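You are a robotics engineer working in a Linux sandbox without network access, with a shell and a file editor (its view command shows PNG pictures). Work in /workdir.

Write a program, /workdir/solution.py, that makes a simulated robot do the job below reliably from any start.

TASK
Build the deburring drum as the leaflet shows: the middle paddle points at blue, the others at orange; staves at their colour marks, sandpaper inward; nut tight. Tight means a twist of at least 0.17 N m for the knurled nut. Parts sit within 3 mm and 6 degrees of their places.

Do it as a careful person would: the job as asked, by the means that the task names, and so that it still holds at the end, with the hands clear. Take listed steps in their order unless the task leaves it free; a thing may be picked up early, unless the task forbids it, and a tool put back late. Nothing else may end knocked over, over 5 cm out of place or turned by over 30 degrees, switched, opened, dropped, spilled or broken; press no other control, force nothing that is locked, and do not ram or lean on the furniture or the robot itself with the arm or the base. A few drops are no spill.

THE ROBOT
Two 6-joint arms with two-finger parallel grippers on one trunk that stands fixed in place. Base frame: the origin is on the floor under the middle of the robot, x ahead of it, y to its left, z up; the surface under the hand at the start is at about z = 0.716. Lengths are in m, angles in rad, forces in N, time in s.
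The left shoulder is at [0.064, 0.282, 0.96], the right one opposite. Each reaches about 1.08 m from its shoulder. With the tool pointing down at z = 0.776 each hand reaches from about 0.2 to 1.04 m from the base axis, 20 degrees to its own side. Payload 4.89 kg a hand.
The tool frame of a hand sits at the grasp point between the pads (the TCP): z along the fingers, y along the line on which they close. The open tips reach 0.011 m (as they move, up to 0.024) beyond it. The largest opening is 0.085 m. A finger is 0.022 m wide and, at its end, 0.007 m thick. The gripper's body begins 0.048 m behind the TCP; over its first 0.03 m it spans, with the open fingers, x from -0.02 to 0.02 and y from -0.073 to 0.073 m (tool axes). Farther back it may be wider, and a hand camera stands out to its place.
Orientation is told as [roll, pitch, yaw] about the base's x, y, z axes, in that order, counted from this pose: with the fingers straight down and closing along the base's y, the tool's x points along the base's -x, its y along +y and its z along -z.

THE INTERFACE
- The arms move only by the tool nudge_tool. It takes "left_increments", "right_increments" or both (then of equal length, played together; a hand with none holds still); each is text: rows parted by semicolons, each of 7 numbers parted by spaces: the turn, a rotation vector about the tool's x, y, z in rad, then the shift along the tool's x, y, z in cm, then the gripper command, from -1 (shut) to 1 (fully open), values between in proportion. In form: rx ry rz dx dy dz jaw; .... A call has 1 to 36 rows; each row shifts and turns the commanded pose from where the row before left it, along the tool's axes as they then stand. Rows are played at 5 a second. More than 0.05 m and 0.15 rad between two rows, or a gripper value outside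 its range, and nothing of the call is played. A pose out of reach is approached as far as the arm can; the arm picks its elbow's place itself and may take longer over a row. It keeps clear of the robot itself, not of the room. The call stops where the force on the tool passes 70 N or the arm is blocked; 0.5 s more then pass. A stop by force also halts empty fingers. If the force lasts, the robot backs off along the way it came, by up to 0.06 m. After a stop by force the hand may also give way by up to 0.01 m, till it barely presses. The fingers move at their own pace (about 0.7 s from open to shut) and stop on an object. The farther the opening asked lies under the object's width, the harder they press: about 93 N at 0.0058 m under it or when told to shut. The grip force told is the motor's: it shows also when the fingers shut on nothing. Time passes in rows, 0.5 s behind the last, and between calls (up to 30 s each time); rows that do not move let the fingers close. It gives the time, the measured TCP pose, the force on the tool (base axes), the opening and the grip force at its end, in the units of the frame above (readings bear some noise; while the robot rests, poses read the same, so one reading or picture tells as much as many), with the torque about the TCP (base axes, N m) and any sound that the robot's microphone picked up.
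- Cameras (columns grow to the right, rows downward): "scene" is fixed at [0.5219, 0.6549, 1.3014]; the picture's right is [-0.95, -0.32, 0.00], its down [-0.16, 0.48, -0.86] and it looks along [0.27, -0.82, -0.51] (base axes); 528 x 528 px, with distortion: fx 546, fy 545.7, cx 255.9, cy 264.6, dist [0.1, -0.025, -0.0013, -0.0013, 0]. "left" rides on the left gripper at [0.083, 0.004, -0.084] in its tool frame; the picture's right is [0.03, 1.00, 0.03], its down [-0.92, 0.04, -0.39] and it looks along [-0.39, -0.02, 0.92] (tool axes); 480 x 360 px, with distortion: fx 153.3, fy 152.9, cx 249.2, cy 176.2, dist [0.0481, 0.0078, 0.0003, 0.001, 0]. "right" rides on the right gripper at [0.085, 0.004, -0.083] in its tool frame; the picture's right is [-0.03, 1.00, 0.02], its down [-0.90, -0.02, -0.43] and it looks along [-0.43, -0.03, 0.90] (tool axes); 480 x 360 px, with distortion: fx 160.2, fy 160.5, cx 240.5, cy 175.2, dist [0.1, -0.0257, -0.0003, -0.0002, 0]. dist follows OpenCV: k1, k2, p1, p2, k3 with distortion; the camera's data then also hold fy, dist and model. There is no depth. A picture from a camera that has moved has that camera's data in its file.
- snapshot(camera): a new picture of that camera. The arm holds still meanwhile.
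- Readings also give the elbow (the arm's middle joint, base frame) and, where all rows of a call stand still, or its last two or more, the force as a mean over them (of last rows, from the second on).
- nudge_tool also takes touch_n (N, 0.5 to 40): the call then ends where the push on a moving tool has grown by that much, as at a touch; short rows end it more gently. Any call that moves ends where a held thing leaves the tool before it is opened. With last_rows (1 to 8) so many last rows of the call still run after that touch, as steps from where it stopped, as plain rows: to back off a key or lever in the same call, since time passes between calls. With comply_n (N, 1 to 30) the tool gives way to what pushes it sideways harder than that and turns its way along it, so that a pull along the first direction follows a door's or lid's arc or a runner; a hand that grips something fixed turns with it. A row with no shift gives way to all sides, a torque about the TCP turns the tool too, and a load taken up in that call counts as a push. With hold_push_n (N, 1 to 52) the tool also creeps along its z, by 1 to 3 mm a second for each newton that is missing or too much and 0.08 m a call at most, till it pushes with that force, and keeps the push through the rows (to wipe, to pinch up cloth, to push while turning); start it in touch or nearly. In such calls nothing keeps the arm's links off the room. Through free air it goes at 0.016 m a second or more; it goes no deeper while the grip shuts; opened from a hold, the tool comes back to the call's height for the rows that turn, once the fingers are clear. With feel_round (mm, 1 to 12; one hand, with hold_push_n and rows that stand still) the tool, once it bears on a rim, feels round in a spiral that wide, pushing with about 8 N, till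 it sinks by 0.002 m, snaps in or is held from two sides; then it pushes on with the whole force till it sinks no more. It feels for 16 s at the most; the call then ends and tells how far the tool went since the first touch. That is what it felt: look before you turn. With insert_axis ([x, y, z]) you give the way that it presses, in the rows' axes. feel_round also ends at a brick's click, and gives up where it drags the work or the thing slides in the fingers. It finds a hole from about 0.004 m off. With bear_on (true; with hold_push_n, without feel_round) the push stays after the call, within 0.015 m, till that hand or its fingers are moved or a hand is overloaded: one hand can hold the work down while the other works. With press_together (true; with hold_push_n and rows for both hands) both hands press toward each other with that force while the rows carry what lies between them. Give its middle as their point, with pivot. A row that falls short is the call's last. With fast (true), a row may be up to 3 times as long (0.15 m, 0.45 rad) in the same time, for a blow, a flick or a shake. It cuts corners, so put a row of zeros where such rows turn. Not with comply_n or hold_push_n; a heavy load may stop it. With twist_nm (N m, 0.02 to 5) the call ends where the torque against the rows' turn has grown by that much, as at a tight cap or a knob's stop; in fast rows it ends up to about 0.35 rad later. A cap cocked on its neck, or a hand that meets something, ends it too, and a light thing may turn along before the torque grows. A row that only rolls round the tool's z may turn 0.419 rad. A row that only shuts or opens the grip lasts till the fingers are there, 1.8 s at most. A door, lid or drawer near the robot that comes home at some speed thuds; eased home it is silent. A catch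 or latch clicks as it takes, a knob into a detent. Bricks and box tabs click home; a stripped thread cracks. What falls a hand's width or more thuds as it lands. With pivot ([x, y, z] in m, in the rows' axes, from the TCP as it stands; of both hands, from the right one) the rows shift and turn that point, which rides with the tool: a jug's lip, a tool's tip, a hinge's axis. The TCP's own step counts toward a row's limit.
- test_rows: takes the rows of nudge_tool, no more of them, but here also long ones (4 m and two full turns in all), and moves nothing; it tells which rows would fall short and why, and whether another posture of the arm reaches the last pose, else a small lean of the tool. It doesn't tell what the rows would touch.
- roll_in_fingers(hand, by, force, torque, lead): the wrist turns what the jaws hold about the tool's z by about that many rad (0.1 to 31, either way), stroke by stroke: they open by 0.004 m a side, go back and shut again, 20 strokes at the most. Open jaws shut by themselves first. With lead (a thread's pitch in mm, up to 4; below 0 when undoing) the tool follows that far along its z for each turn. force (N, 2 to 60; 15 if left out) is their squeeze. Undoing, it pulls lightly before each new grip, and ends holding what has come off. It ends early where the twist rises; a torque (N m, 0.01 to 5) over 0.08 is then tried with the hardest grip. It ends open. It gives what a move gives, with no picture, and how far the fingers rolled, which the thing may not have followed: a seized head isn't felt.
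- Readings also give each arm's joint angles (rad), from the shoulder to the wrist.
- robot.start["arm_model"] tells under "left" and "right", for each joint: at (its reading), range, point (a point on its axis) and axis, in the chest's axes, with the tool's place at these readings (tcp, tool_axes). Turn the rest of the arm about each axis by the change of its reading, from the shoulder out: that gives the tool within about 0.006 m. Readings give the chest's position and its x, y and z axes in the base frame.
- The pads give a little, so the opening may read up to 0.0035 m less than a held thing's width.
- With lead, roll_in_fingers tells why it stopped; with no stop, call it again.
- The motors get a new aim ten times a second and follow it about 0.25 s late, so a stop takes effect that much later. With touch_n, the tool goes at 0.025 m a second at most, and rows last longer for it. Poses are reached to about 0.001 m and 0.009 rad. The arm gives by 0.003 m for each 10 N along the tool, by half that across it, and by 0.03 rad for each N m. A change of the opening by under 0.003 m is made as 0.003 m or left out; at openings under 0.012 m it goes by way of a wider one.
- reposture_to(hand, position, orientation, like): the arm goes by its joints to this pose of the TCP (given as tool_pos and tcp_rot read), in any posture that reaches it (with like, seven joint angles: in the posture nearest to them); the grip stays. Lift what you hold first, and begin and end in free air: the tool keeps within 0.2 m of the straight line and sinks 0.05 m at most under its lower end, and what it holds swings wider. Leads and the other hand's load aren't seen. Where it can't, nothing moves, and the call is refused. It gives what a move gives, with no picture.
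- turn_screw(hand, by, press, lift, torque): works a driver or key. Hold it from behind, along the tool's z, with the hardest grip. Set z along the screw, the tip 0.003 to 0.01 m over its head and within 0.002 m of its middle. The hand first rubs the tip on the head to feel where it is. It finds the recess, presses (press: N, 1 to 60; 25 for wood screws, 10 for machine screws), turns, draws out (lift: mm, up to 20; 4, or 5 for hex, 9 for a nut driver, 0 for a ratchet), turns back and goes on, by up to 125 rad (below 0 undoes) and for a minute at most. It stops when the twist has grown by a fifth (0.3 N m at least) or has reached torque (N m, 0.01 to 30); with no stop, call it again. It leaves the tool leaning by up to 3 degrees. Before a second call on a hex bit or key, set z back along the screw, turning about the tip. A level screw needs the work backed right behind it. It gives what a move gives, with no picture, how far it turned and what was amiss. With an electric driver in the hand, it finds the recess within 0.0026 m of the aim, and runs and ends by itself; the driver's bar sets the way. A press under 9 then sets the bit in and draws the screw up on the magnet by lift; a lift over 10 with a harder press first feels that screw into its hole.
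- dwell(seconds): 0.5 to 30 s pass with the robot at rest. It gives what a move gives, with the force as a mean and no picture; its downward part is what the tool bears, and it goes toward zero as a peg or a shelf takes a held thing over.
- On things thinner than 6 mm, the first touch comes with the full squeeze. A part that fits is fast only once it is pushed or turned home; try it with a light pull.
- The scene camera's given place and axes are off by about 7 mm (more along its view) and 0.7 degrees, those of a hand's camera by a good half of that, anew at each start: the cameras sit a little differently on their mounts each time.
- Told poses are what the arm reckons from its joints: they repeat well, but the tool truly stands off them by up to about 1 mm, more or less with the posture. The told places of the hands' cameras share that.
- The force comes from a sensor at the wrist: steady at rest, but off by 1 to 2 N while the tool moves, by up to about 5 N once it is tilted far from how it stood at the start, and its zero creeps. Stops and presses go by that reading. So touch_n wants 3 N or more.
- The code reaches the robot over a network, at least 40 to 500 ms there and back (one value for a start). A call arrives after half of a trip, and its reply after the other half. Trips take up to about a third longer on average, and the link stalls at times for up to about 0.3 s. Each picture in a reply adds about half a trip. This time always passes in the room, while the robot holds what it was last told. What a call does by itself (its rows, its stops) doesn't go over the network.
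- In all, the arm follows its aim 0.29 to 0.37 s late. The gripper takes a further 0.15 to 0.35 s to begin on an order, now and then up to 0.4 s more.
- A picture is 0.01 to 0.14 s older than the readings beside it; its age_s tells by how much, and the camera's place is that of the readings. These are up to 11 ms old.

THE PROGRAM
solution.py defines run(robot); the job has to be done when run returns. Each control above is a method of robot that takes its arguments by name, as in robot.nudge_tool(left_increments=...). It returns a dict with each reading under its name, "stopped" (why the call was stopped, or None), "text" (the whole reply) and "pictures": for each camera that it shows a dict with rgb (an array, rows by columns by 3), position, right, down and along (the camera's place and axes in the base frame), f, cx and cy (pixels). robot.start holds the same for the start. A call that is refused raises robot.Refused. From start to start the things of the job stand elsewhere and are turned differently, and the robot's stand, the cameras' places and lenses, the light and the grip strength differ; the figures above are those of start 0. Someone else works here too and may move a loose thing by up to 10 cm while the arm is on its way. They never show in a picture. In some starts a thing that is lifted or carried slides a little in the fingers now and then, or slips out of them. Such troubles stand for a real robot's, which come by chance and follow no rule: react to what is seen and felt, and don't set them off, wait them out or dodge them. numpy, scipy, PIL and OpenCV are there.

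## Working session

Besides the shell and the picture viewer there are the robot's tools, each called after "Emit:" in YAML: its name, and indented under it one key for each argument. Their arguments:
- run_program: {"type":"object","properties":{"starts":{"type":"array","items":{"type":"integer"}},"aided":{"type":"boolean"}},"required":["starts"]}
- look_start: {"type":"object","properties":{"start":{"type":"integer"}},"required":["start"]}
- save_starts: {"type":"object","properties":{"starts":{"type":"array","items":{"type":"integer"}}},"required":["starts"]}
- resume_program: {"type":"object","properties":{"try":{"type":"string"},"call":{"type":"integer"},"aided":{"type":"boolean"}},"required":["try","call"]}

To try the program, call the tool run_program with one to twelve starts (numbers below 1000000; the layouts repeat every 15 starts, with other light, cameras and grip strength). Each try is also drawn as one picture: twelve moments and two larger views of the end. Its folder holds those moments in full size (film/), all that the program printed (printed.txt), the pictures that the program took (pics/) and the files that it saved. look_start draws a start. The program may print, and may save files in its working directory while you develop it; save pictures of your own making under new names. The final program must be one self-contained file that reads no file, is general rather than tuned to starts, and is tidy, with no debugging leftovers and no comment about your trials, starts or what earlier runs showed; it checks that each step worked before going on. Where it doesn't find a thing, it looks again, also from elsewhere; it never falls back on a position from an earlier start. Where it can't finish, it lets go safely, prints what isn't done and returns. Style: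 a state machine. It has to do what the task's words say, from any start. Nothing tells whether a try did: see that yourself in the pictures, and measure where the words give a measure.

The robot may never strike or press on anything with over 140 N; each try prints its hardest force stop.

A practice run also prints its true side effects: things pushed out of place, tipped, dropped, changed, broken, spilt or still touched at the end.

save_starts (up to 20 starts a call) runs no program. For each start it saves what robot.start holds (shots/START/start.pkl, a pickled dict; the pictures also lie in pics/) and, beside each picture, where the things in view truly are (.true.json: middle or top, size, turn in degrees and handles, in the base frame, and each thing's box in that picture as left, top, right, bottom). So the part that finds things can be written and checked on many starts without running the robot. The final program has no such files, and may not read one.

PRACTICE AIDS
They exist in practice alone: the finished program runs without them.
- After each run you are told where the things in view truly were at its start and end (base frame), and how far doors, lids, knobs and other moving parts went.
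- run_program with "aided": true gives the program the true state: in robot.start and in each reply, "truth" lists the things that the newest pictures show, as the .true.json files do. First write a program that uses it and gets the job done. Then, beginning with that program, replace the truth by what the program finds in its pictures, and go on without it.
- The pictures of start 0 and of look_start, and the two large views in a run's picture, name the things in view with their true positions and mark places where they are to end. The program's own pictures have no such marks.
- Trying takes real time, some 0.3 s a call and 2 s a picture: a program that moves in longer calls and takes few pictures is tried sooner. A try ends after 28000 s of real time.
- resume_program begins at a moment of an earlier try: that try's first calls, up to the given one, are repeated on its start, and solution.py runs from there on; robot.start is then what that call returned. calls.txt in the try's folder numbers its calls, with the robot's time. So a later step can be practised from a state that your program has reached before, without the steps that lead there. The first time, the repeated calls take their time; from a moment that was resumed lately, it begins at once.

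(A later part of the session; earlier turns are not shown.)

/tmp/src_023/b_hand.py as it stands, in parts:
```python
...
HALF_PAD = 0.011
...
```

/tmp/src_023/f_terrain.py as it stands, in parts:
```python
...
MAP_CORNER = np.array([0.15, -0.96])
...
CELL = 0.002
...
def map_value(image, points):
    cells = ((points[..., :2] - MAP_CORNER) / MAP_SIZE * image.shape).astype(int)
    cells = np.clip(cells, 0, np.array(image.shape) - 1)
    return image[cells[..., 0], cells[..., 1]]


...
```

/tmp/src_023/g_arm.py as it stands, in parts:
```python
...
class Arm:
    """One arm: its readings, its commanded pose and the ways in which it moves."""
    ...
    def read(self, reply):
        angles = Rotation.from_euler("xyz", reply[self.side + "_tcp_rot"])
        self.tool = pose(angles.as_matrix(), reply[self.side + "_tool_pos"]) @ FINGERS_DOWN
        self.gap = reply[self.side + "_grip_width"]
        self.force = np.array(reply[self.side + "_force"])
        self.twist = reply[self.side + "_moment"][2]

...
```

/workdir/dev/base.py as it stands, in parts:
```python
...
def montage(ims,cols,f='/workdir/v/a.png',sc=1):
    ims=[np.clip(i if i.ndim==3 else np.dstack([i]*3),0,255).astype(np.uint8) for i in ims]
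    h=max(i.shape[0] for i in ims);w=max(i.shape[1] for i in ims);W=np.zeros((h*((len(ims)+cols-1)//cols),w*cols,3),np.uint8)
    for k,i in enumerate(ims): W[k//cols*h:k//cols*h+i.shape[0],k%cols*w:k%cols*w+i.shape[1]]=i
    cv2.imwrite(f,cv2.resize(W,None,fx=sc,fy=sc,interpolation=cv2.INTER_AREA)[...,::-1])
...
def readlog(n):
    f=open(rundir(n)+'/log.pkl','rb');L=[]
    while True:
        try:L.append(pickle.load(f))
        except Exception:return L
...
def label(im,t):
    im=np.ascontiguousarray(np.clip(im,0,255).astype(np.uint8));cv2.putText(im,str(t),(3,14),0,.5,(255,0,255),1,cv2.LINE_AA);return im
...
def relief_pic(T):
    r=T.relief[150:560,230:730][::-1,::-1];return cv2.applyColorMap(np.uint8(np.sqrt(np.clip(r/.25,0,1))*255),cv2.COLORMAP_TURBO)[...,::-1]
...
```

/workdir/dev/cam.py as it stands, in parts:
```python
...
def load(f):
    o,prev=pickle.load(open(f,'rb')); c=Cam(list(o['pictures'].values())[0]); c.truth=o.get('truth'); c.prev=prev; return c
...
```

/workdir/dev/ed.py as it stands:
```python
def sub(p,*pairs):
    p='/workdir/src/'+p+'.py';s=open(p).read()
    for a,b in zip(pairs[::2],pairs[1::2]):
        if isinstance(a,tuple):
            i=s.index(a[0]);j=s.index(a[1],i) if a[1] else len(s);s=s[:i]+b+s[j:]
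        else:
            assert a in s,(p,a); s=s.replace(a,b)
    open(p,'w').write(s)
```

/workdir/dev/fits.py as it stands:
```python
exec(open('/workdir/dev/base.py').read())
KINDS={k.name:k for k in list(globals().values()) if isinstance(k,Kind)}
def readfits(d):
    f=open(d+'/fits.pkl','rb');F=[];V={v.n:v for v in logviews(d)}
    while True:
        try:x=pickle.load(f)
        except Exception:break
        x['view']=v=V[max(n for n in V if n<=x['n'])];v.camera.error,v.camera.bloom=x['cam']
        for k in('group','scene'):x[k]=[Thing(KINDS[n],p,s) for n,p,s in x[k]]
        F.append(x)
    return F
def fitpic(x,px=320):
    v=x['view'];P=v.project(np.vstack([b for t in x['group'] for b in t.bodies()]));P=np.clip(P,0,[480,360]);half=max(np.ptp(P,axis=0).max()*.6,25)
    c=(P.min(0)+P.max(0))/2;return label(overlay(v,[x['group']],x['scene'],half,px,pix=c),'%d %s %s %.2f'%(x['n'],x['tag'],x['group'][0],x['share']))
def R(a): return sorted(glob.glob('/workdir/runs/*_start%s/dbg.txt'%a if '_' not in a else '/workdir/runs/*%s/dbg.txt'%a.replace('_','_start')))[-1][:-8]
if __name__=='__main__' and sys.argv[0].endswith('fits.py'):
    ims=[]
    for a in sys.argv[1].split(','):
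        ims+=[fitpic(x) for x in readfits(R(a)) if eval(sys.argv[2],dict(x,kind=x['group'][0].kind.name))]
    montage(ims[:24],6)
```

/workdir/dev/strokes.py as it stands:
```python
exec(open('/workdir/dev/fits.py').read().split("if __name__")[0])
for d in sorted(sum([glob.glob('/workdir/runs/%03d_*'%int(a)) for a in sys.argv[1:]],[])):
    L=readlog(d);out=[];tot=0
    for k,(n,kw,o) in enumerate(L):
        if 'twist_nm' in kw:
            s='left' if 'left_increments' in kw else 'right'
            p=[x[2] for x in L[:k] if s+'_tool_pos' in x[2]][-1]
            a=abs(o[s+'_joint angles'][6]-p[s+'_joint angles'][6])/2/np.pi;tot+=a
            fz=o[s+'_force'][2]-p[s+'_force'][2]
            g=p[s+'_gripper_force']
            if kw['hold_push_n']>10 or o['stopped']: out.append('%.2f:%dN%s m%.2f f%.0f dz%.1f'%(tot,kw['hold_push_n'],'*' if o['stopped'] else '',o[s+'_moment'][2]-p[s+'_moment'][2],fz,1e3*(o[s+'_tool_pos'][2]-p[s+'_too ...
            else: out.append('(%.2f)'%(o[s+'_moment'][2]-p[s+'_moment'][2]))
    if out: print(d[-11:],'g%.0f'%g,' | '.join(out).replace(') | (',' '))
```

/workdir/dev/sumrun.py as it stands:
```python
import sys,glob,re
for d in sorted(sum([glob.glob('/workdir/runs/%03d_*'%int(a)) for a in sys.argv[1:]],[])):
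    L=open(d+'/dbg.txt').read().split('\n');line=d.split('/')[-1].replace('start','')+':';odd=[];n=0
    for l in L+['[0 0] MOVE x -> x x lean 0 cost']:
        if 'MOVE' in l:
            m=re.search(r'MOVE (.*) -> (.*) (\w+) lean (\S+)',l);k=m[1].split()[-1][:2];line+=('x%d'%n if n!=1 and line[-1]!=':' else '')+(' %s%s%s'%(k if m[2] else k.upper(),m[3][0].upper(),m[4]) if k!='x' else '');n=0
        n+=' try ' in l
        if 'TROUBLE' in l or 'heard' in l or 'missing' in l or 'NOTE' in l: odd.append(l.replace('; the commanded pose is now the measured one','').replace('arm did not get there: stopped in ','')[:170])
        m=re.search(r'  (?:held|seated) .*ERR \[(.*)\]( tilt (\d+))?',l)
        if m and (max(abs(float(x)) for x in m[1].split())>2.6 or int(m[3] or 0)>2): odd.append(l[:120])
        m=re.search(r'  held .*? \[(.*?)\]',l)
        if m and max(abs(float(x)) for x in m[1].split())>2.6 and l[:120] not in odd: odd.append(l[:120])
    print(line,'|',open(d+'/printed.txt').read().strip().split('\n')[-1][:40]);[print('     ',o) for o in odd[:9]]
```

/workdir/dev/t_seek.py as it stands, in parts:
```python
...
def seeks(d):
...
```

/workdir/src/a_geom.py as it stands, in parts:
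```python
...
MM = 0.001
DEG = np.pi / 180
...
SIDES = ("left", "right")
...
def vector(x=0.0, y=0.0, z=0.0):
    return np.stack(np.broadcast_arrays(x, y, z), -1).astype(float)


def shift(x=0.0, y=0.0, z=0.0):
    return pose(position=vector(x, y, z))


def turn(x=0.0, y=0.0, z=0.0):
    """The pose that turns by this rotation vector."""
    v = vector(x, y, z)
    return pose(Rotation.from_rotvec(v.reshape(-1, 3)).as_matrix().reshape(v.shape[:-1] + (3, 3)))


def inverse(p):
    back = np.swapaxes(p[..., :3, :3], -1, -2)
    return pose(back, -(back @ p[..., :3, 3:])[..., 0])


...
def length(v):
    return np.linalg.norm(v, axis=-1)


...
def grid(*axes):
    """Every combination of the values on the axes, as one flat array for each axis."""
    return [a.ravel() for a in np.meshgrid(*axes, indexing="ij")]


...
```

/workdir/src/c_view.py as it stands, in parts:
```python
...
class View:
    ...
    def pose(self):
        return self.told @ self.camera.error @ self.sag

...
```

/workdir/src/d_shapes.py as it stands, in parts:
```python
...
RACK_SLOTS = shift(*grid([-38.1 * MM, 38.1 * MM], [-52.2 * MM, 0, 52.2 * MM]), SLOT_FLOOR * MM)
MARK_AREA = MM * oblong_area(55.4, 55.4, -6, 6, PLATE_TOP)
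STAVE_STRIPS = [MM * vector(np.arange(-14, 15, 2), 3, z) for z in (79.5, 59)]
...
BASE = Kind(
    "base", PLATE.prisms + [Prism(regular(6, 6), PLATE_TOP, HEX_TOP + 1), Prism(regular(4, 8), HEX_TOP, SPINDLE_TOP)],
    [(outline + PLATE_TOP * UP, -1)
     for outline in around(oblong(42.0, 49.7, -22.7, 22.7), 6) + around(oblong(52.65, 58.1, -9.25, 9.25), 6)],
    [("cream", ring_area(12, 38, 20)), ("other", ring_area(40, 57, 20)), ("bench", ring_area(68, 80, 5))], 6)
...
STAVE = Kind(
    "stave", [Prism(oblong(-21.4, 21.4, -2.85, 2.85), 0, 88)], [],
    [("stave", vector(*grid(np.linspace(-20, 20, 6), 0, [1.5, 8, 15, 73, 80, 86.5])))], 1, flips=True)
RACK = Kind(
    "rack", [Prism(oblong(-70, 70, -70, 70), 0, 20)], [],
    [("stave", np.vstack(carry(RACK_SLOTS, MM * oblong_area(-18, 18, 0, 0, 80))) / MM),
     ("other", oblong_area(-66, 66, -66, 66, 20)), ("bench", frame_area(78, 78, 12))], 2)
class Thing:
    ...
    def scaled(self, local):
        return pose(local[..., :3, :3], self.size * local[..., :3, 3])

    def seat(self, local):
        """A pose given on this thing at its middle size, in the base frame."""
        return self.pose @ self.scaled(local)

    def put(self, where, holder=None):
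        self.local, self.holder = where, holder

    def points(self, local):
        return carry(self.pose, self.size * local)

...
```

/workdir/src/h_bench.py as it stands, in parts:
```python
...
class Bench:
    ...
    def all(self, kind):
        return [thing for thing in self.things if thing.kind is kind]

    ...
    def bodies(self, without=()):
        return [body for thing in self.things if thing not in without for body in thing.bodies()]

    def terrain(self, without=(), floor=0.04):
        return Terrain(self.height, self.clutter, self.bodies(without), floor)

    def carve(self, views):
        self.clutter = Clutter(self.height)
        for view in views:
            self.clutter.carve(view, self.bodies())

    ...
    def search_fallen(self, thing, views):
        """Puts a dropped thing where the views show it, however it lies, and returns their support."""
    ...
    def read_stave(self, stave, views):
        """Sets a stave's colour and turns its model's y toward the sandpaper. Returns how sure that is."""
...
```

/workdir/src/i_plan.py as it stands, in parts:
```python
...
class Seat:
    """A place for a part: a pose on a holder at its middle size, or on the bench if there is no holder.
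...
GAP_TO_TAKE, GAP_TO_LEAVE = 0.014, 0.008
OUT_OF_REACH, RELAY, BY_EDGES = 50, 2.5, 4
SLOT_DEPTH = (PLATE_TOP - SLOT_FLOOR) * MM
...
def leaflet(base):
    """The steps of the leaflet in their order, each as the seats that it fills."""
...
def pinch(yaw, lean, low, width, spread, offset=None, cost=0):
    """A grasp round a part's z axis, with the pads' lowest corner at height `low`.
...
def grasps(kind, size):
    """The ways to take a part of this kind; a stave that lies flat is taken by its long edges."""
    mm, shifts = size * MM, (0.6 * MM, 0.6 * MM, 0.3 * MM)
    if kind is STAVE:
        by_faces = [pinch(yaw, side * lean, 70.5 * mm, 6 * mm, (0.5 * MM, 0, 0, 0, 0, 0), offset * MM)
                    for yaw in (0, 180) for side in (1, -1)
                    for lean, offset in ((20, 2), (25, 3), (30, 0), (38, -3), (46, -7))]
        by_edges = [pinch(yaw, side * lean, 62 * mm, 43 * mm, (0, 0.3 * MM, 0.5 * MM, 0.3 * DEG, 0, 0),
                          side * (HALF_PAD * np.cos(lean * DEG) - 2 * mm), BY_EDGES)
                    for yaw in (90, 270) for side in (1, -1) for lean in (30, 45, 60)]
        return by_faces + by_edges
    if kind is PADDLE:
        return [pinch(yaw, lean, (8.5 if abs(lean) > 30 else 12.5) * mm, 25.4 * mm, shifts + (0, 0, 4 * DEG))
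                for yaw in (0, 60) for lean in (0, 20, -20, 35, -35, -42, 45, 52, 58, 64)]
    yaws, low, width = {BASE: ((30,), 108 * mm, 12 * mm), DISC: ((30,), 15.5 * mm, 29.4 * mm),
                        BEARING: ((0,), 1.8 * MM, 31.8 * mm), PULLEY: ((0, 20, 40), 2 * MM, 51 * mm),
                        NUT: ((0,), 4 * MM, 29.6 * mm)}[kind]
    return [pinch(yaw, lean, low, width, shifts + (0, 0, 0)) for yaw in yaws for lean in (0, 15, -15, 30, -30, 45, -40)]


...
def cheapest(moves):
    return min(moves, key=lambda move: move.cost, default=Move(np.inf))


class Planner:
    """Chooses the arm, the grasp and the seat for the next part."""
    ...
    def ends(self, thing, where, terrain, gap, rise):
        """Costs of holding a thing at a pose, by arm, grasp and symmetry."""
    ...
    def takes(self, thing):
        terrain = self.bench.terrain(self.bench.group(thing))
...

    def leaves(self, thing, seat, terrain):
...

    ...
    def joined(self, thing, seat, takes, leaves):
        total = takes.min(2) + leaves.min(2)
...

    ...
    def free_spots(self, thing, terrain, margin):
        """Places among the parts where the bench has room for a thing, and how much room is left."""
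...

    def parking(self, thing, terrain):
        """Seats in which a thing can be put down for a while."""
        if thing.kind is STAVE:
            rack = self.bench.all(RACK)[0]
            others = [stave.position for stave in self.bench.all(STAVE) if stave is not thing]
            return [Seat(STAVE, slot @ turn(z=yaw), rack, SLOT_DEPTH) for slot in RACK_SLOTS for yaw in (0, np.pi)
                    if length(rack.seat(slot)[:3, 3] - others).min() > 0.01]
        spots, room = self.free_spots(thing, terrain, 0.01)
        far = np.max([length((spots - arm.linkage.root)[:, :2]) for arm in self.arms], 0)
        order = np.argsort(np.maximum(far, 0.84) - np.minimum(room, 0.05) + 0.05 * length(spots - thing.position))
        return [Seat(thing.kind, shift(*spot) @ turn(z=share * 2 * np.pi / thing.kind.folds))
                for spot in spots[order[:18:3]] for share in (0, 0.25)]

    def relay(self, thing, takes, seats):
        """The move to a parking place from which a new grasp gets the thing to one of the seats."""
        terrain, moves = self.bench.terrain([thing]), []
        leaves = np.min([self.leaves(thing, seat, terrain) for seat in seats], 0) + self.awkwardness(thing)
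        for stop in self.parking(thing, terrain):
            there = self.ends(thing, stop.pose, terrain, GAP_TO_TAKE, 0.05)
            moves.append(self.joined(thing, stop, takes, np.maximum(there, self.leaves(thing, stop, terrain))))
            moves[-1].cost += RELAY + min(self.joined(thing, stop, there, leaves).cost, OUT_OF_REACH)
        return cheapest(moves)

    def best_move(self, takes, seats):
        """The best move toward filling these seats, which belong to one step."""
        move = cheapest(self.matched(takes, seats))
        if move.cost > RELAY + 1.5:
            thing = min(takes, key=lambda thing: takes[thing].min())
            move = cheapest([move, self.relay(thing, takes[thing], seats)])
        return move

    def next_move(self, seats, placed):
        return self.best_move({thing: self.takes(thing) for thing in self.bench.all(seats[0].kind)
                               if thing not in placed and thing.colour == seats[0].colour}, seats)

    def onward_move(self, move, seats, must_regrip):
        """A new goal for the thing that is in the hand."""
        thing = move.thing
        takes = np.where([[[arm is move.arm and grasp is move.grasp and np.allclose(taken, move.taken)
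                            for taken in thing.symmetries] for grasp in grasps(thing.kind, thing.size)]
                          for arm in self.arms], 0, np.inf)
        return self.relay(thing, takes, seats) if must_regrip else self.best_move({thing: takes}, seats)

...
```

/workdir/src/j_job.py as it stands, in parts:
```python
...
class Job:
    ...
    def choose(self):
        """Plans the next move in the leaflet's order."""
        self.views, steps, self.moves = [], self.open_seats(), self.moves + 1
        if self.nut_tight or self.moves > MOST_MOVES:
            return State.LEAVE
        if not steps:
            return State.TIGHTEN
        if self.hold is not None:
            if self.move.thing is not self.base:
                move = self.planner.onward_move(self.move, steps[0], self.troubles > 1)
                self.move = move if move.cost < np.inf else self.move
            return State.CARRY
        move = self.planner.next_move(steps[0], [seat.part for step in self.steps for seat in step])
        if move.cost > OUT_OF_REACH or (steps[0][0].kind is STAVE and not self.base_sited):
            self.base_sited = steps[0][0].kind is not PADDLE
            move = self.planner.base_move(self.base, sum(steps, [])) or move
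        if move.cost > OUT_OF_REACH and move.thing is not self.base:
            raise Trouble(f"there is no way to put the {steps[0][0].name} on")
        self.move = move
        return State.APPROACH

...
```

Emit:
run_program:
  starts: [35,53,44,52]
  aided: true

```text
start 35: the program ran to its end; ended at 491 s after 192 calls; force stops 0; side effects: none; picture: runs/025_start35/film.png
truly, at the start (base frame, m): drum base middle [0.932, 0.105, 0.788], turned 81.0 degrees; sanding stave middle [0.914, 0.273, 0.76], turned 113.0 degrees; sanding stave middle [0.867, 0.253, 0.76], turned 113.0 degrees; sanding stave middle [0.933, 0.363, 0.76], turned -67.0 degrees; sanding stave middle [0.885, 0.342, 0.76], turned -67.0 degrees; sanding stave middle [0.962, 0.293, 0.76], turned -67.0 degrees; sanding stave middle [0.837, 0.322, 0.76], turned -67.0 degrees; drum paddle middle [0.785, 0.149, 0.722], turned 41.0 degrees; drum paddle middle [0.735, 0.068, 0.722], turned -123.0 degrees; drum paddle middle [0.745, -0.024, 0.722], turned -167.0 degrees; drum end disc middle [0.951, -0.089, 0.725], turned -170.0 degrees; ball bearing middle [0.808, -0.169, 0.716], turned 161.0 degrees; drive pulley middle [0.76, -0.209, 0.719], turned -168.0 degrees; knurled nut middle [0.917, -0.261, 0.719], turned -179.0 degrees; thumb nut middle [0.721, 0.375, 0.719], turned -125.0 degrees; red plug middle [0.777, -0.333, 0.716], turned -22.0 degrees
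truly, at the end (base frame, m): drum base middle [0.862, 0.098, 0.788], turned 82.0 degrees; sanding stave middle [0.767, 0.235, 0.714], turned -27.0 degrees; sanding stave middle [0.867, 0.253, 0.76], turned 113.0 degrees; sanding stave middle [0.817, 0.104, 0.76], turned 81.0 degrees; sanding stave middle [0.885, 0.342, 0.76], turned -67.0 degrees; sanding stave middle [0.89, 0.133, 0.76], turned -38.0 degrees; sanding stave middle [0.837, 0.322, 0.76], turned -67.0 degrees; drum paddle middle [0.854, 0.099, 0.741], turned 82.0 degrees; drum paddle middle [0.857, 0.092, 0.762], turned 141.0 degrees; drum paddle middle [0.864, 0.09, 0.783], turned -158.0 degrees; drum end disc middle [0.951, -0.089, 0.725], turned -170.0 degrees; ball bearing middle [0.808, -0.169, 0.716], turned 161.0 degrees; drive pulley middle [0.76, -0.209, 0.719], turned -168.0 degrees; knurled nut middle [0.917, -0.261, 0.719], turned -179.0 degrees; press punch middle [0.722, 0.543, 0.738], turned -112.0 degrees; press punch middle [0.756, 0.528, 0.738], turned -112.0 degrees

start 53: the program ran to its end; ended at 1101 s after 410 calls; force stops 0; side effects: none; picture: runs/025_start53/film.png
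truly, at the start (base frame, m): drum base middle [0.873, 0.065, 0.806], turned -47.0 degrees; sanding stave middle [0.914, 0.323, 0.778], turned -77.0 degrees; sanding stave middle [0.863, 0.311, 0.778], turned -77.0 degrees; sanding stave middle [0.83, 0.226, 0.778], turned -77.0 degrees; sanding stave middle [0.88, 0.237, 0.778], turned 103.0 degrees; sanding stave middle [0.931, 0.249, 0.778], turned -77.0 degrees; sanding stave middle [0.812, 0.3, 0.778], turned -77.0 degrees; drum paddle middle [0.718, 0.162, 0.74], turned -10.0 degrees; drum paddle middle [0.793, -0.087, 0.74], turned 37.0 degrees; drum paddle middle [0.761, -0.003, 0.74], turned 166.0 degrees; drum end disc middle [0.975, -0.121, 0.743], turned 177.0 degrees; ball bearing middle [1.012, 0.022, 0.734], turned 125.0 degrees; drive pulley middle [0.719, 0.07, 0.737], turned 61.0 degrees; knurled nut middle [0.792, -0.194, 0.737], turned 103.0 degrees; press punch middle [0.73, 0.509, 0.756], turned -100.0 degrees; thumb nut middle [0.725, 0.416, 0.737], turned -103.0 degrees
truly, at the end (base frame, m): drum base middle [0.82, 0.113, 0.806], turned -51.0 degrees; sanding stave middle [0.863, 0.097, 0.778], turned -111.0 degrees; sanding stave middle [0.827, 0.068, 0.778], turned -170.0 degrees; sanding stave middle [0.784, 0.084, 0.778], turned 130.0 degrees; sanding stave middle [0.777, 0.129, 0.778], turned 70.0 degrees; drum end disc middle [0.82, 0.113, 0.828], turned -171.0 degrees; drive pulley middle [0.82, 0.113, 0.859], turned 73.0 degrees; knurled nut middle [0.82, 0.113, 0.875], turned -40.0 degrees; press punch middle [0.73, 0.509, 0.756], turned -100.0 degrees; punch holder middle [0.745, 0.651, 0.735], turned -77.0 degrees; press punch middle [0.767, 0.502, 0.756], turned -100.0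 degrees; thumb nut middle [0.725, 0.416, 0.737], turned -103.0 degrees; blue plug middle [0.708, -0.38, 0.734], turned 55.0 degrees; punch rack middle [0.786, 0.499, 0.742], turned -100.0 degrees; press punch middle [0.804, 0.495, 0.756], turned -100.0 degrees

start 44: the program ran to its end; ended at 933 s after 341 calls; force stops 0; side effects: none; picture: runs/025_start44/film.png
truly, at the start (base frame, m): drum base middle [0.873, -0.065, 0.794], turned 85.0 degrees; sanding stave middle [0.808, 0.144, 0.766], turned 98.0 degrees; sanding stave middle [0.819, 0.069, 0.766], turned 98.0 degrees; sanding stave middle [0.86, 0.152, 0.766], turned 98.0 degrees; sanding stave middle [0.911, 0.159, 0.766], turned 98.0 degrees; sanding stave middle [0.871, 0.076, 0.766], turned 98.0 degrees; sanding stave middle [0.922, 0.084, 0.766], turned -81.0 degrees; drum paddle middle [0.669, -0.297, 0.728], turned 156.0 degrees; drum paddle middle [0.62, 0.016, 0.728], turned 146.0 degrees; drum paddle middle [0.728, -0.019, 0.728], turned -39.0 degrees; drum end disc middle [0.883, -0.243, 0.731], turned -58.0 degrees; ball bearing middle [0.751, -0.122, 0.722], turned -138.0 degrees; drive pulley middle [0.646, 0.184, 0.725], turned -140.0 degrees; knurled nut middle [0.722, 0.126, 0.725], turned 172.0 degrees; thumb nut middle [0.724, 0.34, 0.725], turned -111.0 degrees; press punch middle [0.688, 0.443, 0.741], turned -72.0 degrees
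truly, at the end (base frame, m): drum base middle [0.819, -0.051, 0.794], turned 82.0 degrees; sanding stave middle [0.847, -0.014, 0.766], turned -38.0 degrees; sanding stave middle [0.791, -0.087, 0.766], turned 142.0 degrees; sanding stave middle [0.773, -0.044, 0.766], turned 82.0 degrees; sanding stave middle [0.865, -0.057, 0.766], turned -98.0 degrees; sanding stave middle [0.836, -0.093, 0.766], turned -158.0 degrees; sanding stave middle [0.801, -0.008, 0.766], turned 22.0 degrees; drum paddle middle [0.824, -0.045, 0.748], turned -38.0 degrees; drum end disc middle [0.819, -0.051, 0.816], turned 22.0 degrees; drive pulley middle [0.819, -0.051, 0.847], turned 143.0 degrees; knurled nut middle [0.819, -0.051, 0.863], turned -98.0 degrees; punch holder middle [0.618, 0.58, 0.723], turned -82.0 degrees; thumb nut middle [0.63, 0.419, 0.725], turned -136.0 degrees; press punch middle [0.688, 0.443, 0.741], turned -72.0 degrees; blue plug middle [0.682, -0.451, 0.722], turned 40.0 degrees; press punch middle [0.72, 0.453, 0.741], turned -72.0 degrees

start 52: the program ran to its end; ended at 906 s after 348 calls; force stops 0; side effects: none; picture: runs/025_start52/film.png
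truly, at the start (base frame, m): drum base middle [0.788, -0.113, 0.794], turned 113.0 degrees; sanding stave middle [0.749, 0.127, 0.765], turned -105.0 degrees; sanding stave middle [0.768, 0.205, 0.765], turned -104.0 degrees; sanding stave middle [0.695, 0.14, 0.765], turned -104.0 degrees; sanding stave middle [0.715, 0.218, 0.765], turned 76.0 degrees; sanding stave middle [0.822, 0.191, 0.765], turned 76.0 degrees; sanding stave middle [0.802, 0.113, 0.765], turned 76.0 degrees; drum paddle middle [0.59, -0.315, 0.724], turned 113.0 degrees; drum paddle middle [0.641, -0.031, 0.724], turned -49.0 degrees; drum paddle middle [0.608, -0.194, 0.724], turned 54.0 degrees; drum end disc middle [0.788, -0.296, 0.727], turned -7.0 degrees; ball bearing middle [0.595, -0.135, 0.717], turned 106.0 degrees; drive pulley middle [0.619, 0.152, 0.721], turned -90.0 degrees; knurled nut middle [0.673, -0.15, 0.721], turned -12.0 degrees; red plug middle [0.584, -0.398, 0.717], turned -10.0 degrees; press punch middle [0.708, 0.381, 0.739], turned -103.0 degrees
truly, at the end (base frame, m): drum base middle [0.79, -0.116, 0.794], turned 120.0 degrees; sanding stave middle [0.748, -0.14, 0.765], turned 120.0 degrees; sanding stave middle [0.833, -0.14, 0.765], turned -120.0 degrees; sanding stave middle [0.748, -0.091, 0.765], turned 60.0 degrees; sanding stave middle [0.79, -0.067, 0.765], turned 0.0 degrees; sanding stave middle [0.79, -0.164, 0.765], turned -180.0 degrees; drum paddle middle [0.797, -0.12, 0.745], turned -119.0 degrees; drum paddle middle [0.783, -0.112, 0.767], turned 60.0 degrees; drum paddle middle [0.798, -0.12, 0.789], turned -120.0 degrees; drum end disc middle [0.791, -0.116, 0.818], turned 0.0 degrees; ball bearing middle [0.791, -0.116, 0.837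], turned -135.0 degrees; drive pulley middle [0.79, -0.116, 0.85], turned 0.0 degrees; knurled nut middle [0.79, -0.116, 0.867], turned 141.0 degrees; blue plug middle [0.536, -0.47, 0.717], turned -9.0 degrees; punch holder middle [0.678, 0.531, 0.718], turned -108.0 degrees; yellow plug middle [0.684, -0.525, 0.717], turned 15.0 degrees
```

```bash
cd /workdir && export OMP_NUM_THREADS=1 OPENBLAS_NUM_THREADS=1 && python dev/sumrun.py 25; python dev/strokes.py 25; grep -v '^ *$' runs/025_start35/printed.txt | cut -c1-200; tail -45 runs/025_start35/dbg.txt | grep -v cand | cut -c1-160
```

```text
025_35: paL35 paL35 paL35x2 BAL15 stL38x0 stL46 stL38 | Not done: the orange stave is not on; th
      [41 118]   held paddle 0.54 [0.3 -0.0 -0.0 0.0 0.0 -4.6] ERR [0.6 -0.8 -0.6 -0.1]
      [113 310] TROUBLE stopped in row 5 (left hand): the held thing left the tool
      [119 318] missing ['orange stave']
      [127 333]   NOTE fallen orange stave 0.92 [0.0 0.0 0.0 0.0 0.0 0.0] ERR [1.0 -0.3 -0.4 -179.9] tilt 90
      [135 352]   NOTE fallen orange stave 0.81 [0.0 0.0 0.0 0.0 0.0 0.0] ERR [0.8 -0.0 -0.4 0.3] tilt 90
      [167 430] TROUBLE there is no way to put the orange stave on
      [171 439] missing []
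      [171 439] TROUBLE there is no way to put the orange stave on
      [175 448] missing []
025_44: paR52 paR35 paR35 BAR15 stL38 stL38 stR38 stL38 stR25 STL20 stR38 diR0 beR0 puR0 nuR0 | The drum is built and its nut is tight.
      [77 227]   held paddle 0.56 [-0.3 -0.5 0.0 0.0 0.0 3.7] ERR [0.9 0.6 0.2 -0.1]
025_52: paR52 paR35 paR35 stL30 stR30 stR38 stL25 stR30 stR30 diR0x0 diR0 beR0 puR0 nuR0 | The drum is built and its nut is tight.
      [128 364]   held orange stave 0.37 [0.0 0.0 0.0 0.0 0.0 0.0] ERR [-0.4 0.3 4.6 0.1]
      [166 463]   held blue stave 0.49 [-0.0 -0.1 0.0 0.0 0.0 -0.0] ERR [0.1 1.0 5.6 -0.1]
      [198 535] TROUBLE stopped in row 8 (right hand): the held thing left the tool
      [204 543] missing ['end disc']
      [212 558]   NOTE fallen end disc 0.96 [0.0 0.0 0.0 0.0 0.0 0.0] ERR [-0.2 -0.4 -0.7 1.4]
      [220 583]   NOTE fallen end disc 0.93 [0.0 0.0 0.0 0.0 0.0 0.0] ERR [-0.2 -0.2 -0.7 0.6]
025_53: paL52 paL35 paL35 paL35 BAL0 stL38 stL38 stL25x3 stL38 stL38 stL38 diR30x0 diR30 beR45 puL0 nuR15 | The drum is built and its nut is tight.
      [28 70] TROUBLE too few pictures show the base where it was
      [116 331] NOTE askew upper paddle
      [192 516]   held orange stave 0.87 [-0.1 -0.0 -0.0 -0.0 0.0 -0.0] ERR [0.8 0.7 5.6 0.2] tilt 1
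      [197 531] NOTE sunk 5.6
      [267 711] TROUBLE stopped in row 8 (right hand): the held thing left the tool
      [273 722] missing ['end disc']
      [281 739]   NOTE fallen end disc 0.98 [0.0 0.0 0.0 0.0 0.0 0.0] ERR [0.9 0.8 -0.5 2.8]
      [289 760]   NOTE fallen end disc 0.95 [0.0 0.0 0.0 0.0 0.0 0.0] ERR [0.8 0.8 -0.5 6.4]
      [333 880]   held pulley 0.88 [-0.4 0.1 0.3 -0.0 -0.0 0.0] ERR [0.5 1.5 0.3 -2.9]
025_start44 g66 (0.00 0.01 0.02 0.00 0.04 0.01 0.01) | 6.45:4N* m-0.05 f1 dz-0.2 | 6.51:24N* m-0.14 f2 dz-0.3
025_start52 g56 (0.04 0.03) | 2.47:4N* m-0.03 f0 dz-0.8 | 2.65:24N m0.07 f24 dz-0.6 | 2.68:4N* m-0.01 f0 dz0.1 | 2.86:24N m0.01 f25 dz-0.4 | (0.02 0.04 0.04) | 5.80:4N* m-0.10 f0 dz-0.2 | 5.81:24N* m-0.19 f3 dz-0.2
025_start53 g94 (0.01 0.02 0.01 -0.01 0.04 0.03 0.01) | 6.58:4N* m-0.17 f1 dz-0.3 | 6.60:24N* m-0.22 f3 dz0.0
CARRY: stopped in row 5 (left hand): the held thing left the tool
CHOOSE: there is no way to put the orange stave on
CHOOSE: there is no way to put the orange stave on
CHOOSE: there is no way to put the orange stave on
CHOOSE: there is no way to put the orange stave on
CHOOSE: there is no way to put the orange stave on
CHOOSE: there is no way to put the orange stave on
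CHOOSE: there is no way to put the orange stave on
Not done: the orange stave is not on; the blue stave is not on; the blue stave is not on; the blue stave is not on; the end disc is not on; the bearing is not on; the pulley is not on; the nut is not 
[175 448] RECOVER
[179 457]   locate base 0.89 [-0.2 -0.0 0.0 -0.0 0.0 0.0] ERR [-0.3 -0.8 -0.6 -0.4]
[179 457]   locate rack 0.92 [-0.3 -0.2 0.0 -0.0 -0.0 0.0] ERR [0.2 -1.0 -0.3 -0.2]
[179 457]   locate end disc 0.95 [-0.1 0.0 0.0 -0.0 -0.0 0.0] ERR [-0.5 -0.4 -0.6 0.7]
[179 457]   locate pulley 0.89 [0.1 0.1 0.0 -0.0 0.0 -1.1] ERR [-0.4 -0.3 -0.3 -0.4]
[179 457]   locate bearing 0.84 [-0.0 -0.1 0.0 -0.0 0.0 0.0] ERR [-0.5 -0.3 -0.7 0.0]
[179 457]   locate nut 0.84 [0.1 0.2 0.0 -0.0 -0.0 0.0] ERR [-0.3 -2.0 -0.9 -0.0]
[179 457]   locate orange stave 0.94 [-0.3 -0.6 0.0 -0.0 -0.1 0.0] ERR [1.0 -0.5 -0.4 0.3] tilt 90
[179 457] missing []
[179 457] SEEK
[179 457] FIND
[179 457] TROUBLE there is no way to put the orange stave on
[179 457] RECOVER
[183 466]   locate rack 0.93 [-0.3 -0.4 0.0 -0.0 -0.0 -0.0] ERR [-0.1 -1.4 -0.3 -0.3]
[183 466]   locate end disc 0.93 [-0.1 -0.3 0.0 -0.0 -0.0 -0.9] ERR [-0.6 -0.7 -0.6 -0.1]
[183 466]   locate pulley 0.88 [-0.2 -0.0 0.0 -0.0 -0.0 -0.8] ERR [-0.6 -0.4 -0.3 -1.2]
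[183 466]   locate bearing 0.82 [-0.2 0.2 0.0 0.0 0.0 -0.0] ERR [-0.8 -0.1 -0.7 0.0]
[183 466]   locate nut 0.86 [-0.2 0.0 0.0 -0.0 -0.0 0.0] ERR [-0.5 -1.9 -0.9 -0.0]
[183 466]   locate orange stave 0.87 [0.3 0.3 0.0 -0.0 -0.1 0.0] ERR [1.3 -0.2 -0.4 0.2] tilt 90
[183 466] missing []
[183 466] SEEK
[183 466] FIND
[183 466] TROUBLE there is no way to put the orange stave on
[183 466] RECOVER
[187 474]   locate rack 0.94 [0.6 0.8 0.0 -0.0 -0.0 0.1] ERR [0.4 -0.6 -0.3 -0.2]
[187 474]   locate pulley 0.91 [0.2 -0.2 0.0 -0.0 -0.0 -0.1] ERR [-0.4 -0.6 -0.3 -1.3]
[187 474]   locate bearing 0.84 [0.1 -0.6 0.0 -0.0 0.0 -0.0] ERR [-0.7 -0.7 -0.7 0.0]
[187 474]   locate nut 0.87 [0.3 -0.5 0.0 -0.0 -0.0 -0.0] ERR [-0.2 -2.4 -0.9 -0.0]
[187 474]   locate orange stave 0.92 [-0.6 -1.1 0.0 -0.0 -0.1 0.0] ERR [0.8 -1.3 -0.4 0.1] tilt 90
[187 474] missing []
[187 474] SEEK
[187 474] FIND
[187 474] TROUBLE there is no way to put the orange stave on
[187 474] RECOVER
[191 483]   locate base 0.87 [-0.0 -0.2 0.0 -0.0 0.0 0.2] ERR [-0.3 -1.0 -0.6 -0.1]
[191 483]   locate rack 0.89 [0.1 0.1 0.0 -0.0 -0.0 0.1] ERR [0.5 -0.6 -0.3 -0.1]
[191 483]   locate pulley 0.91 [0.2 -0.1 0.0 -0.0 -0.0 -1.7] ERR [-0.2 -0.7 -0.3 -3.0]
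[191 483]   locate bearing 0.82 [0.2 -0.2 0.0 -0.0 0.0 -0.0] ERR [-0.4 -0.8 -0.7 0.0]
[191 483]   locate nut 0.91 [0.3 -0.2 0.0 -0.0 -0.0 -0.0] ERR [0.1 -2.6 -0.9 -0.0]
[191 483]   locate orange stave 0.92 [-0.1 0.1 0.0 -0.0 -0.0 0.0] ERR [0.7 -1.2 -0.4 0.1] tilt 90
[191 483] missing []
[191 483] SEEK
[191 483] FIND
[191 483] TROUBLE there is no way to put the orange stave on
[191 483] LEAVE
```

```bash
cd /workdir && export OMP_NUM_THREADS=1 OPENBLAS_NUM_THREADS=1 && cat > dev/t_fallen.py <<'EOF'
exec(open('/workdir/dev/t_seek.py').read())
class FR:
    def __init__(s,st): s.start=st
def rebuilt(a):
    d=R(a);n,B,t,W,u=list(seeks(d))[-1];f=d+'/fallen.pkl'
    if not os.path.exists(f):
        B.search_fallen(t,W)
        if t.kind is STAVE:B.read_stave(t,W)
        pickle.dump(t.pose,open(f,'wb'))
    t.put(pickle.load(open(f,'rb')));B.missing=[]
    for v in W:B.clutter.carve(v,B.bodies())
    base,rack=B.all(BASE)[0],B.all(RACK)[0];steps=leaflet(base)
    for o in B.stock:
        for s in sum(steps,[]):
            if o is not t and s.kind is o.kind and length(s.pose[:3,3]-o.position)<.004:o.put(s.local,base);s.part=o
        if o.kind is STAVE and o.holder is None and o is not t:
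            l=inverse(rack.pose)@o.pose;l[:3,3]/=rack.size;o.put(l,rack)
    st=readlog(d)[0][2];arms=[Arm(FR(st),s) for s in SIDES]
    seats=[s for s in sum(steps,[]) if s.part is None and s.kind is t.kind and s.colour==t.colour][:3 if t.kind is STAVE else 1]
    return B,t,W,Planner(B,arms),seats
if sys.argv[0].endswith('t_fallen.py'):
    ims=[]
    for a in sys.argv[1].split(','):
        B,t,W,P,seats=rebuilt(a);t0=time.time();tk=P.takes(t);m=P.best_move({t:tk},seats)
        print(a,t,t.middle,'z-axis',t.pose[:3,2],'takes',tk.min((1,2)),'move %.1f'%m.cost,m.seat and m.seat.name,'%.1fs'%(time.time()-t0))
        ims+=[label(W[-1].raw,a),cv2.resize(relief_pic(B.terrain()),(440,360))]
    montage(ims,4 if len(ims)>2 else 2,sc=1 if len(ims)<9 else .7)
EOF
python dev/t_fallen.py 35,56,57,58,59,60,61,62,63,64,65,66,67
```

```text
35 orange stave [0.768 0.235 0.714] z-axis [ 0.449  0.893 -0.   ] takes [4.684 4.6  ] move 8.2  0.2s
56 paddle [0.733 0.186 0.735] z-axis [-0.  0.  1.] takes [0.    0.182] move 0.7 lower paddle 0.1s
57 paddle [0.764 0.119 0.731] z-axis [-0.  0.  1.] takes [0.    0.172] move 0.4 middle paddle 0.1s
58 orange stave [ 0.89  -0.177  0.727] z-axis [-0.313 -0.95   0.   ] takes [inf inf] move inf orange stave 0.2s
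59 paddle [ 0.843 -0.104  0.747] z-axis [-0.  0.  1.] takes [0.757 0.136] move 0.5 middle paddle 0.1s
60 paddle [0.714 0.029 0.726] z-axis [ 0. -0.  1.] takes [0. 0.] move 0.7 lower paddle 0.1s
61 orange stave [0.65  0.006 0.718] z-axis [-0.943  0.333 -0.   ] takes [4.564 4.647] move 6.2 orange stave 0.2s
62 orange stave [0.883 0.098 0.778] z-axis [0.591 0.214 0.778] takes [4.602 9.112] move inf orange stave 0.2s
63 paddle [ 0.629 -0.239  0.73 ] z-axis [0. 0. 1.] takes [0.046 0.   ] move 0.4 middle paddle 0.1s
64 orange stave [0.795 0.267 0.719] z-axis [-0.085 -0.996 -0.   ] takes [5.05  5.933] move 5.1 orange stave 0.1s
65 paddle [0.81  0.011 0.721] z-axis [-0.  0. -1.] takes [inf inf] move inf upper paddle 0.7s
66 orange stave [ 0.821 -0.003  0.721] z-axis [-0.223 -0.975  0.   ] takes [  inf 6.046] move inf orange stave 0.2s
67 paddle [ 0.711 -0.069  0.733] z-axis [-0.425  0.212  0.88 ] takes [0.   0.03] move 0.4 middle paddle 0.1s
```

View /workdir/v/a.png

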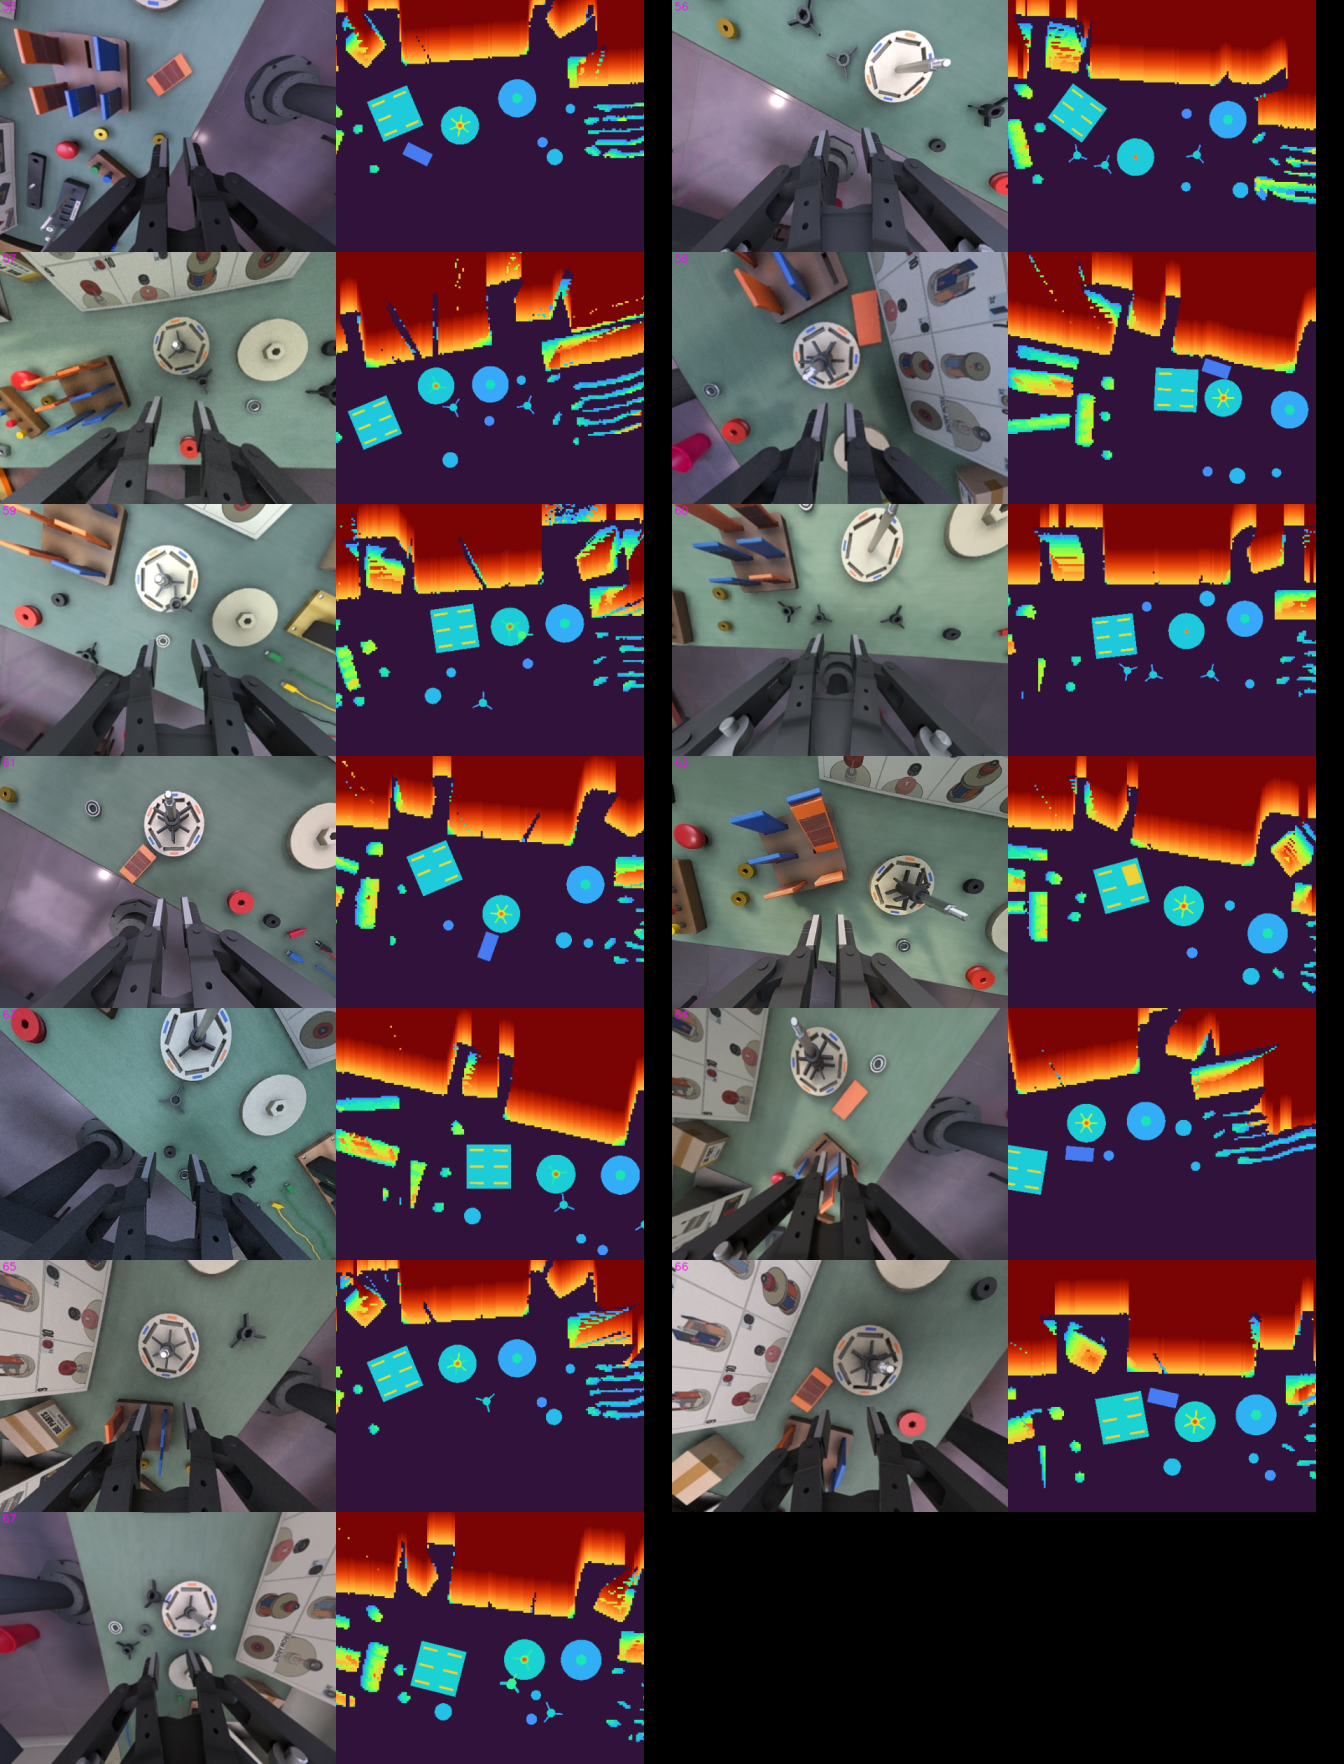

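```bash
cd /workdir && export OMP_NUM_THREADS=1 OPENBLAS_NUM_THREADS=1 && cat > /tmp/e1.py <<'EOF'
exec(open('/workdir/dev/ed.py').read())
sub('i_plan',
('        by_edges = [','        return by_faces + by_edges'),
'''        by_edges = [pinch(yaw, side * lean, low * mm, 43 * mm, (0, 0.3 * MM, 0.5 * MM, 0.3 * DEG, 0, 0),
                          side * (HALF_PAD * abs(np.cos(lean * DEG)) - 2 * mm), BY_EDGES)
                    for yaw in (90, 270) for side in (1, -1)
                    for lean, low in ((30, 62), (45, 62), (60, 62), (65, 35), (85, 62), (85, 35), (115, 56))]
''',
('    def parking(self','    def best_move'),
'''    def parking(self, thing, terrain):
        """Seats in which a thing can be put down for a while."""
        seats, margin, lying = [], 0.01, turn(z=np.array([0, 90]) * DEG / thing.kind.folds)
        if thing.kind is STAVE:
            rack = self.bench.all(RACK)[0]
            others = [stave.position for stave in self.bench.all(STAVE) if stave is not thing]
            seats = [Seat(STAVE, slot @ turn(z=yaw), rack, SLOT_DEPTH) for slot in RACK_SLOTS for yaw in (0, np.pi)
                     if length(rack.seat(slot)[:3, 3] - others).min() > 0.01]
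            margin, lying = 0.04, [] if thing.holder else thing.scaled(STAVE_LYING)
        spots, room = self.free_spots(thing, terrain, margin)
        far = np.max([length((spots - arm.linkage.root)[:, :2]) for arm in self.arms], 0)
        order = np.argsort(np.maximum(far, 0.84) - np.minimum(room - margin, 0.04)
                           + 0.05 * length(spots - thing.position))
        return seats + [Seat(thing.kind, shift(*spot) @ way) for spot in spots[order[:18:3]] for way in lying]

    def relay(self, thing, takes, seats):
        """The move to a parking place from which one or two new grasps get the thing to one of the seats."""
        terrain, awkwardness = self.bench.terrain([thing]), self.awkwardness(thing)
        stops = self.parking(thing, terrain)
        regrips = [self.ends(thing, stop.pose, terrain, GAP_TO_TAKE, 0.05) for stop in stops]
        arrivals = [np.maximum(costs, self.leaves(thing, stop, terrain)) for stop, costs in zip(stops, regrips)]
        direct, via = [self.leaves(thing, seat, terrain) for seat in seats], []
        for _ in range(2):
            onward = np.min(direct + via, (0, 3))[..., None] + awkwardness
            via = [arrival + RELAY + min((regrip + onward).min(), OUT_OF_REACH)
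                   for arrival, regrip in zip(arrivals, regrips)]
        return cheapest(self.joined(thing, stop, takes, costs) for stop, costs in zip(stops, via))

''',
('    def next_move','    def onward_move'),
'''    def next_move(self, seats, placed, dropped):
        """The best move of a part that is not yet placed; what was dropped goes first if it can."""
        takes = {thing: self.takes(thing) for thing in self.bench.all(seats[0].kind)
                 if thing not in placed and thing.colour == seats[0].colour}
        move = cheapest(self.best_move({thing: takes[thing]}, seats) for thing in takes if thing in dropped)
        return move if move.cost < OUT_OF_REACH else self.best_move(takes, seats)

''')
sub('d_shapes','MARK_AREA =','''STAVE_LYING = np.array([shift(z=2.85 * MM) @ turn(z=yaw * DEG) @ turn(x=roll * DEG) @ shift(z=-44 * MM)
                        for yaw in range(0, 180, 45) for roll in (90, -90)])
MARK_AREA =''')
sub('j_job','[seat.part for step in self.steps for seat in step])','[seat.part for step in self.steps for seat in step], self.dropped)')
EOF
python /tmp/e1.py && python dev/t_fallen.py 35,58,61,62,64,66; cat > /tmp/t2.py <<'EOF'
exec(open('/workdir/dev/t_fallen.py').read())
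rng=np.random.default_rng(0);ims=[]
for a in '35,58,61,62,64,66'.split(','):
    B,t,W,P,seats=rebuilt(a);T=B.terrain([t]);base,rack=B.all(BASE)[0],B.all(RACK)[0];res=[];im=np.ascontiguousarray(relief_pic(T));t0=time.time()
    while len(res)<14:
        c=rack.position+rng.random()*(base.position-rack.position)+vector(*rng.normal(0,.07,2))
        t.put(shift(*c)@turn(z=rng.random()*7)@t.scaled(STAVE_LYING[rng.integers(2)]))
        pts=t.points(MM*vector(*grid(np.linspace(-22,22,6),0,np.linspace(0,88,12))))
        if map_value(T.relief,pts).max()>0 or map_value(B.clutter.bench,t.middle)==0: continue
        tk=P.takes(t);m=P.best_move({t:tk},seats);res.append('x' if tk.min()==np.inf else '%.0f%s'%(m.cost,'' if m.seat.name else 'R' if m.seat.holder else 'F'))
        q=(t.bodies()[0][:,:2]-MAP_CORNER)/CELL;q=np.int32(np.c_[729-q[:,1],559-q[:,0]]);cv2.polylines(im,[cv2.convexHull(q)],True,(255,255,255) if m.cost<50 else (255,0,255))
    print(a,' '.join(res),'%.1fs'%((time.time()-t0)/14));ims.append(im[60:330])
montage(ims,3)
EOF
python /tmp/t2.py
```

```text
35 orange stave [0.768 0.235 0.714] z-axis [ 0.449  0.893 -0.   ] takes [4.684 4.6  ] move 8.2  1.5s
58 orange stave [ 0.89  -0.177  0.727] z-axis [-0.313 -0.95   0.   ] takes [inf inf] move inf orange stave 1.7s
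61 orange stave [0.65  0.006 0.718] z-axis [-0.943  0.333 -0.   ] takes [4.564 4.647] move 6.2 orange stave 1.4s
62 orange stave [0.883 0.098 0.778] z-axis [0.591 0.214 0.778] takes [4.602 9.112] move 15.1  1.6s
64 orange stave [0.795 0.267 0.719] z-axis [-0.085 -0.996 -0.   ] takes [5.05  5.933] move 5.1 orange stave 1.6s
66 orange stave [ 0.821 -0.003  0.721] z-axis [-0.223 -0.975  0.   ] takes [6.081 6.01 ] move 16.3  1.7s
35 15F 17F 5 5 5 17F 5 16F 10R 9R 5 x 12F 18F 1.5s
58 14F 6 6 5 6 6 5 5 5 x 6 x 23F 5 1.8s
61 x 15F 7 6 11R 5 9R 7 8 6 15F 8 6 5 1.4s
62 9R 18F x 5 5 17F 5 5 8R 15F 8R 5 8R 9 1.6s
64 9R 6 5 5 17F 16F 5 5 5 8R 12 5 5 9 1.6s
66 x 5 8R 14F 13F 14F 15F 6 13F 15F 18F x 16F 5 1.7s
```

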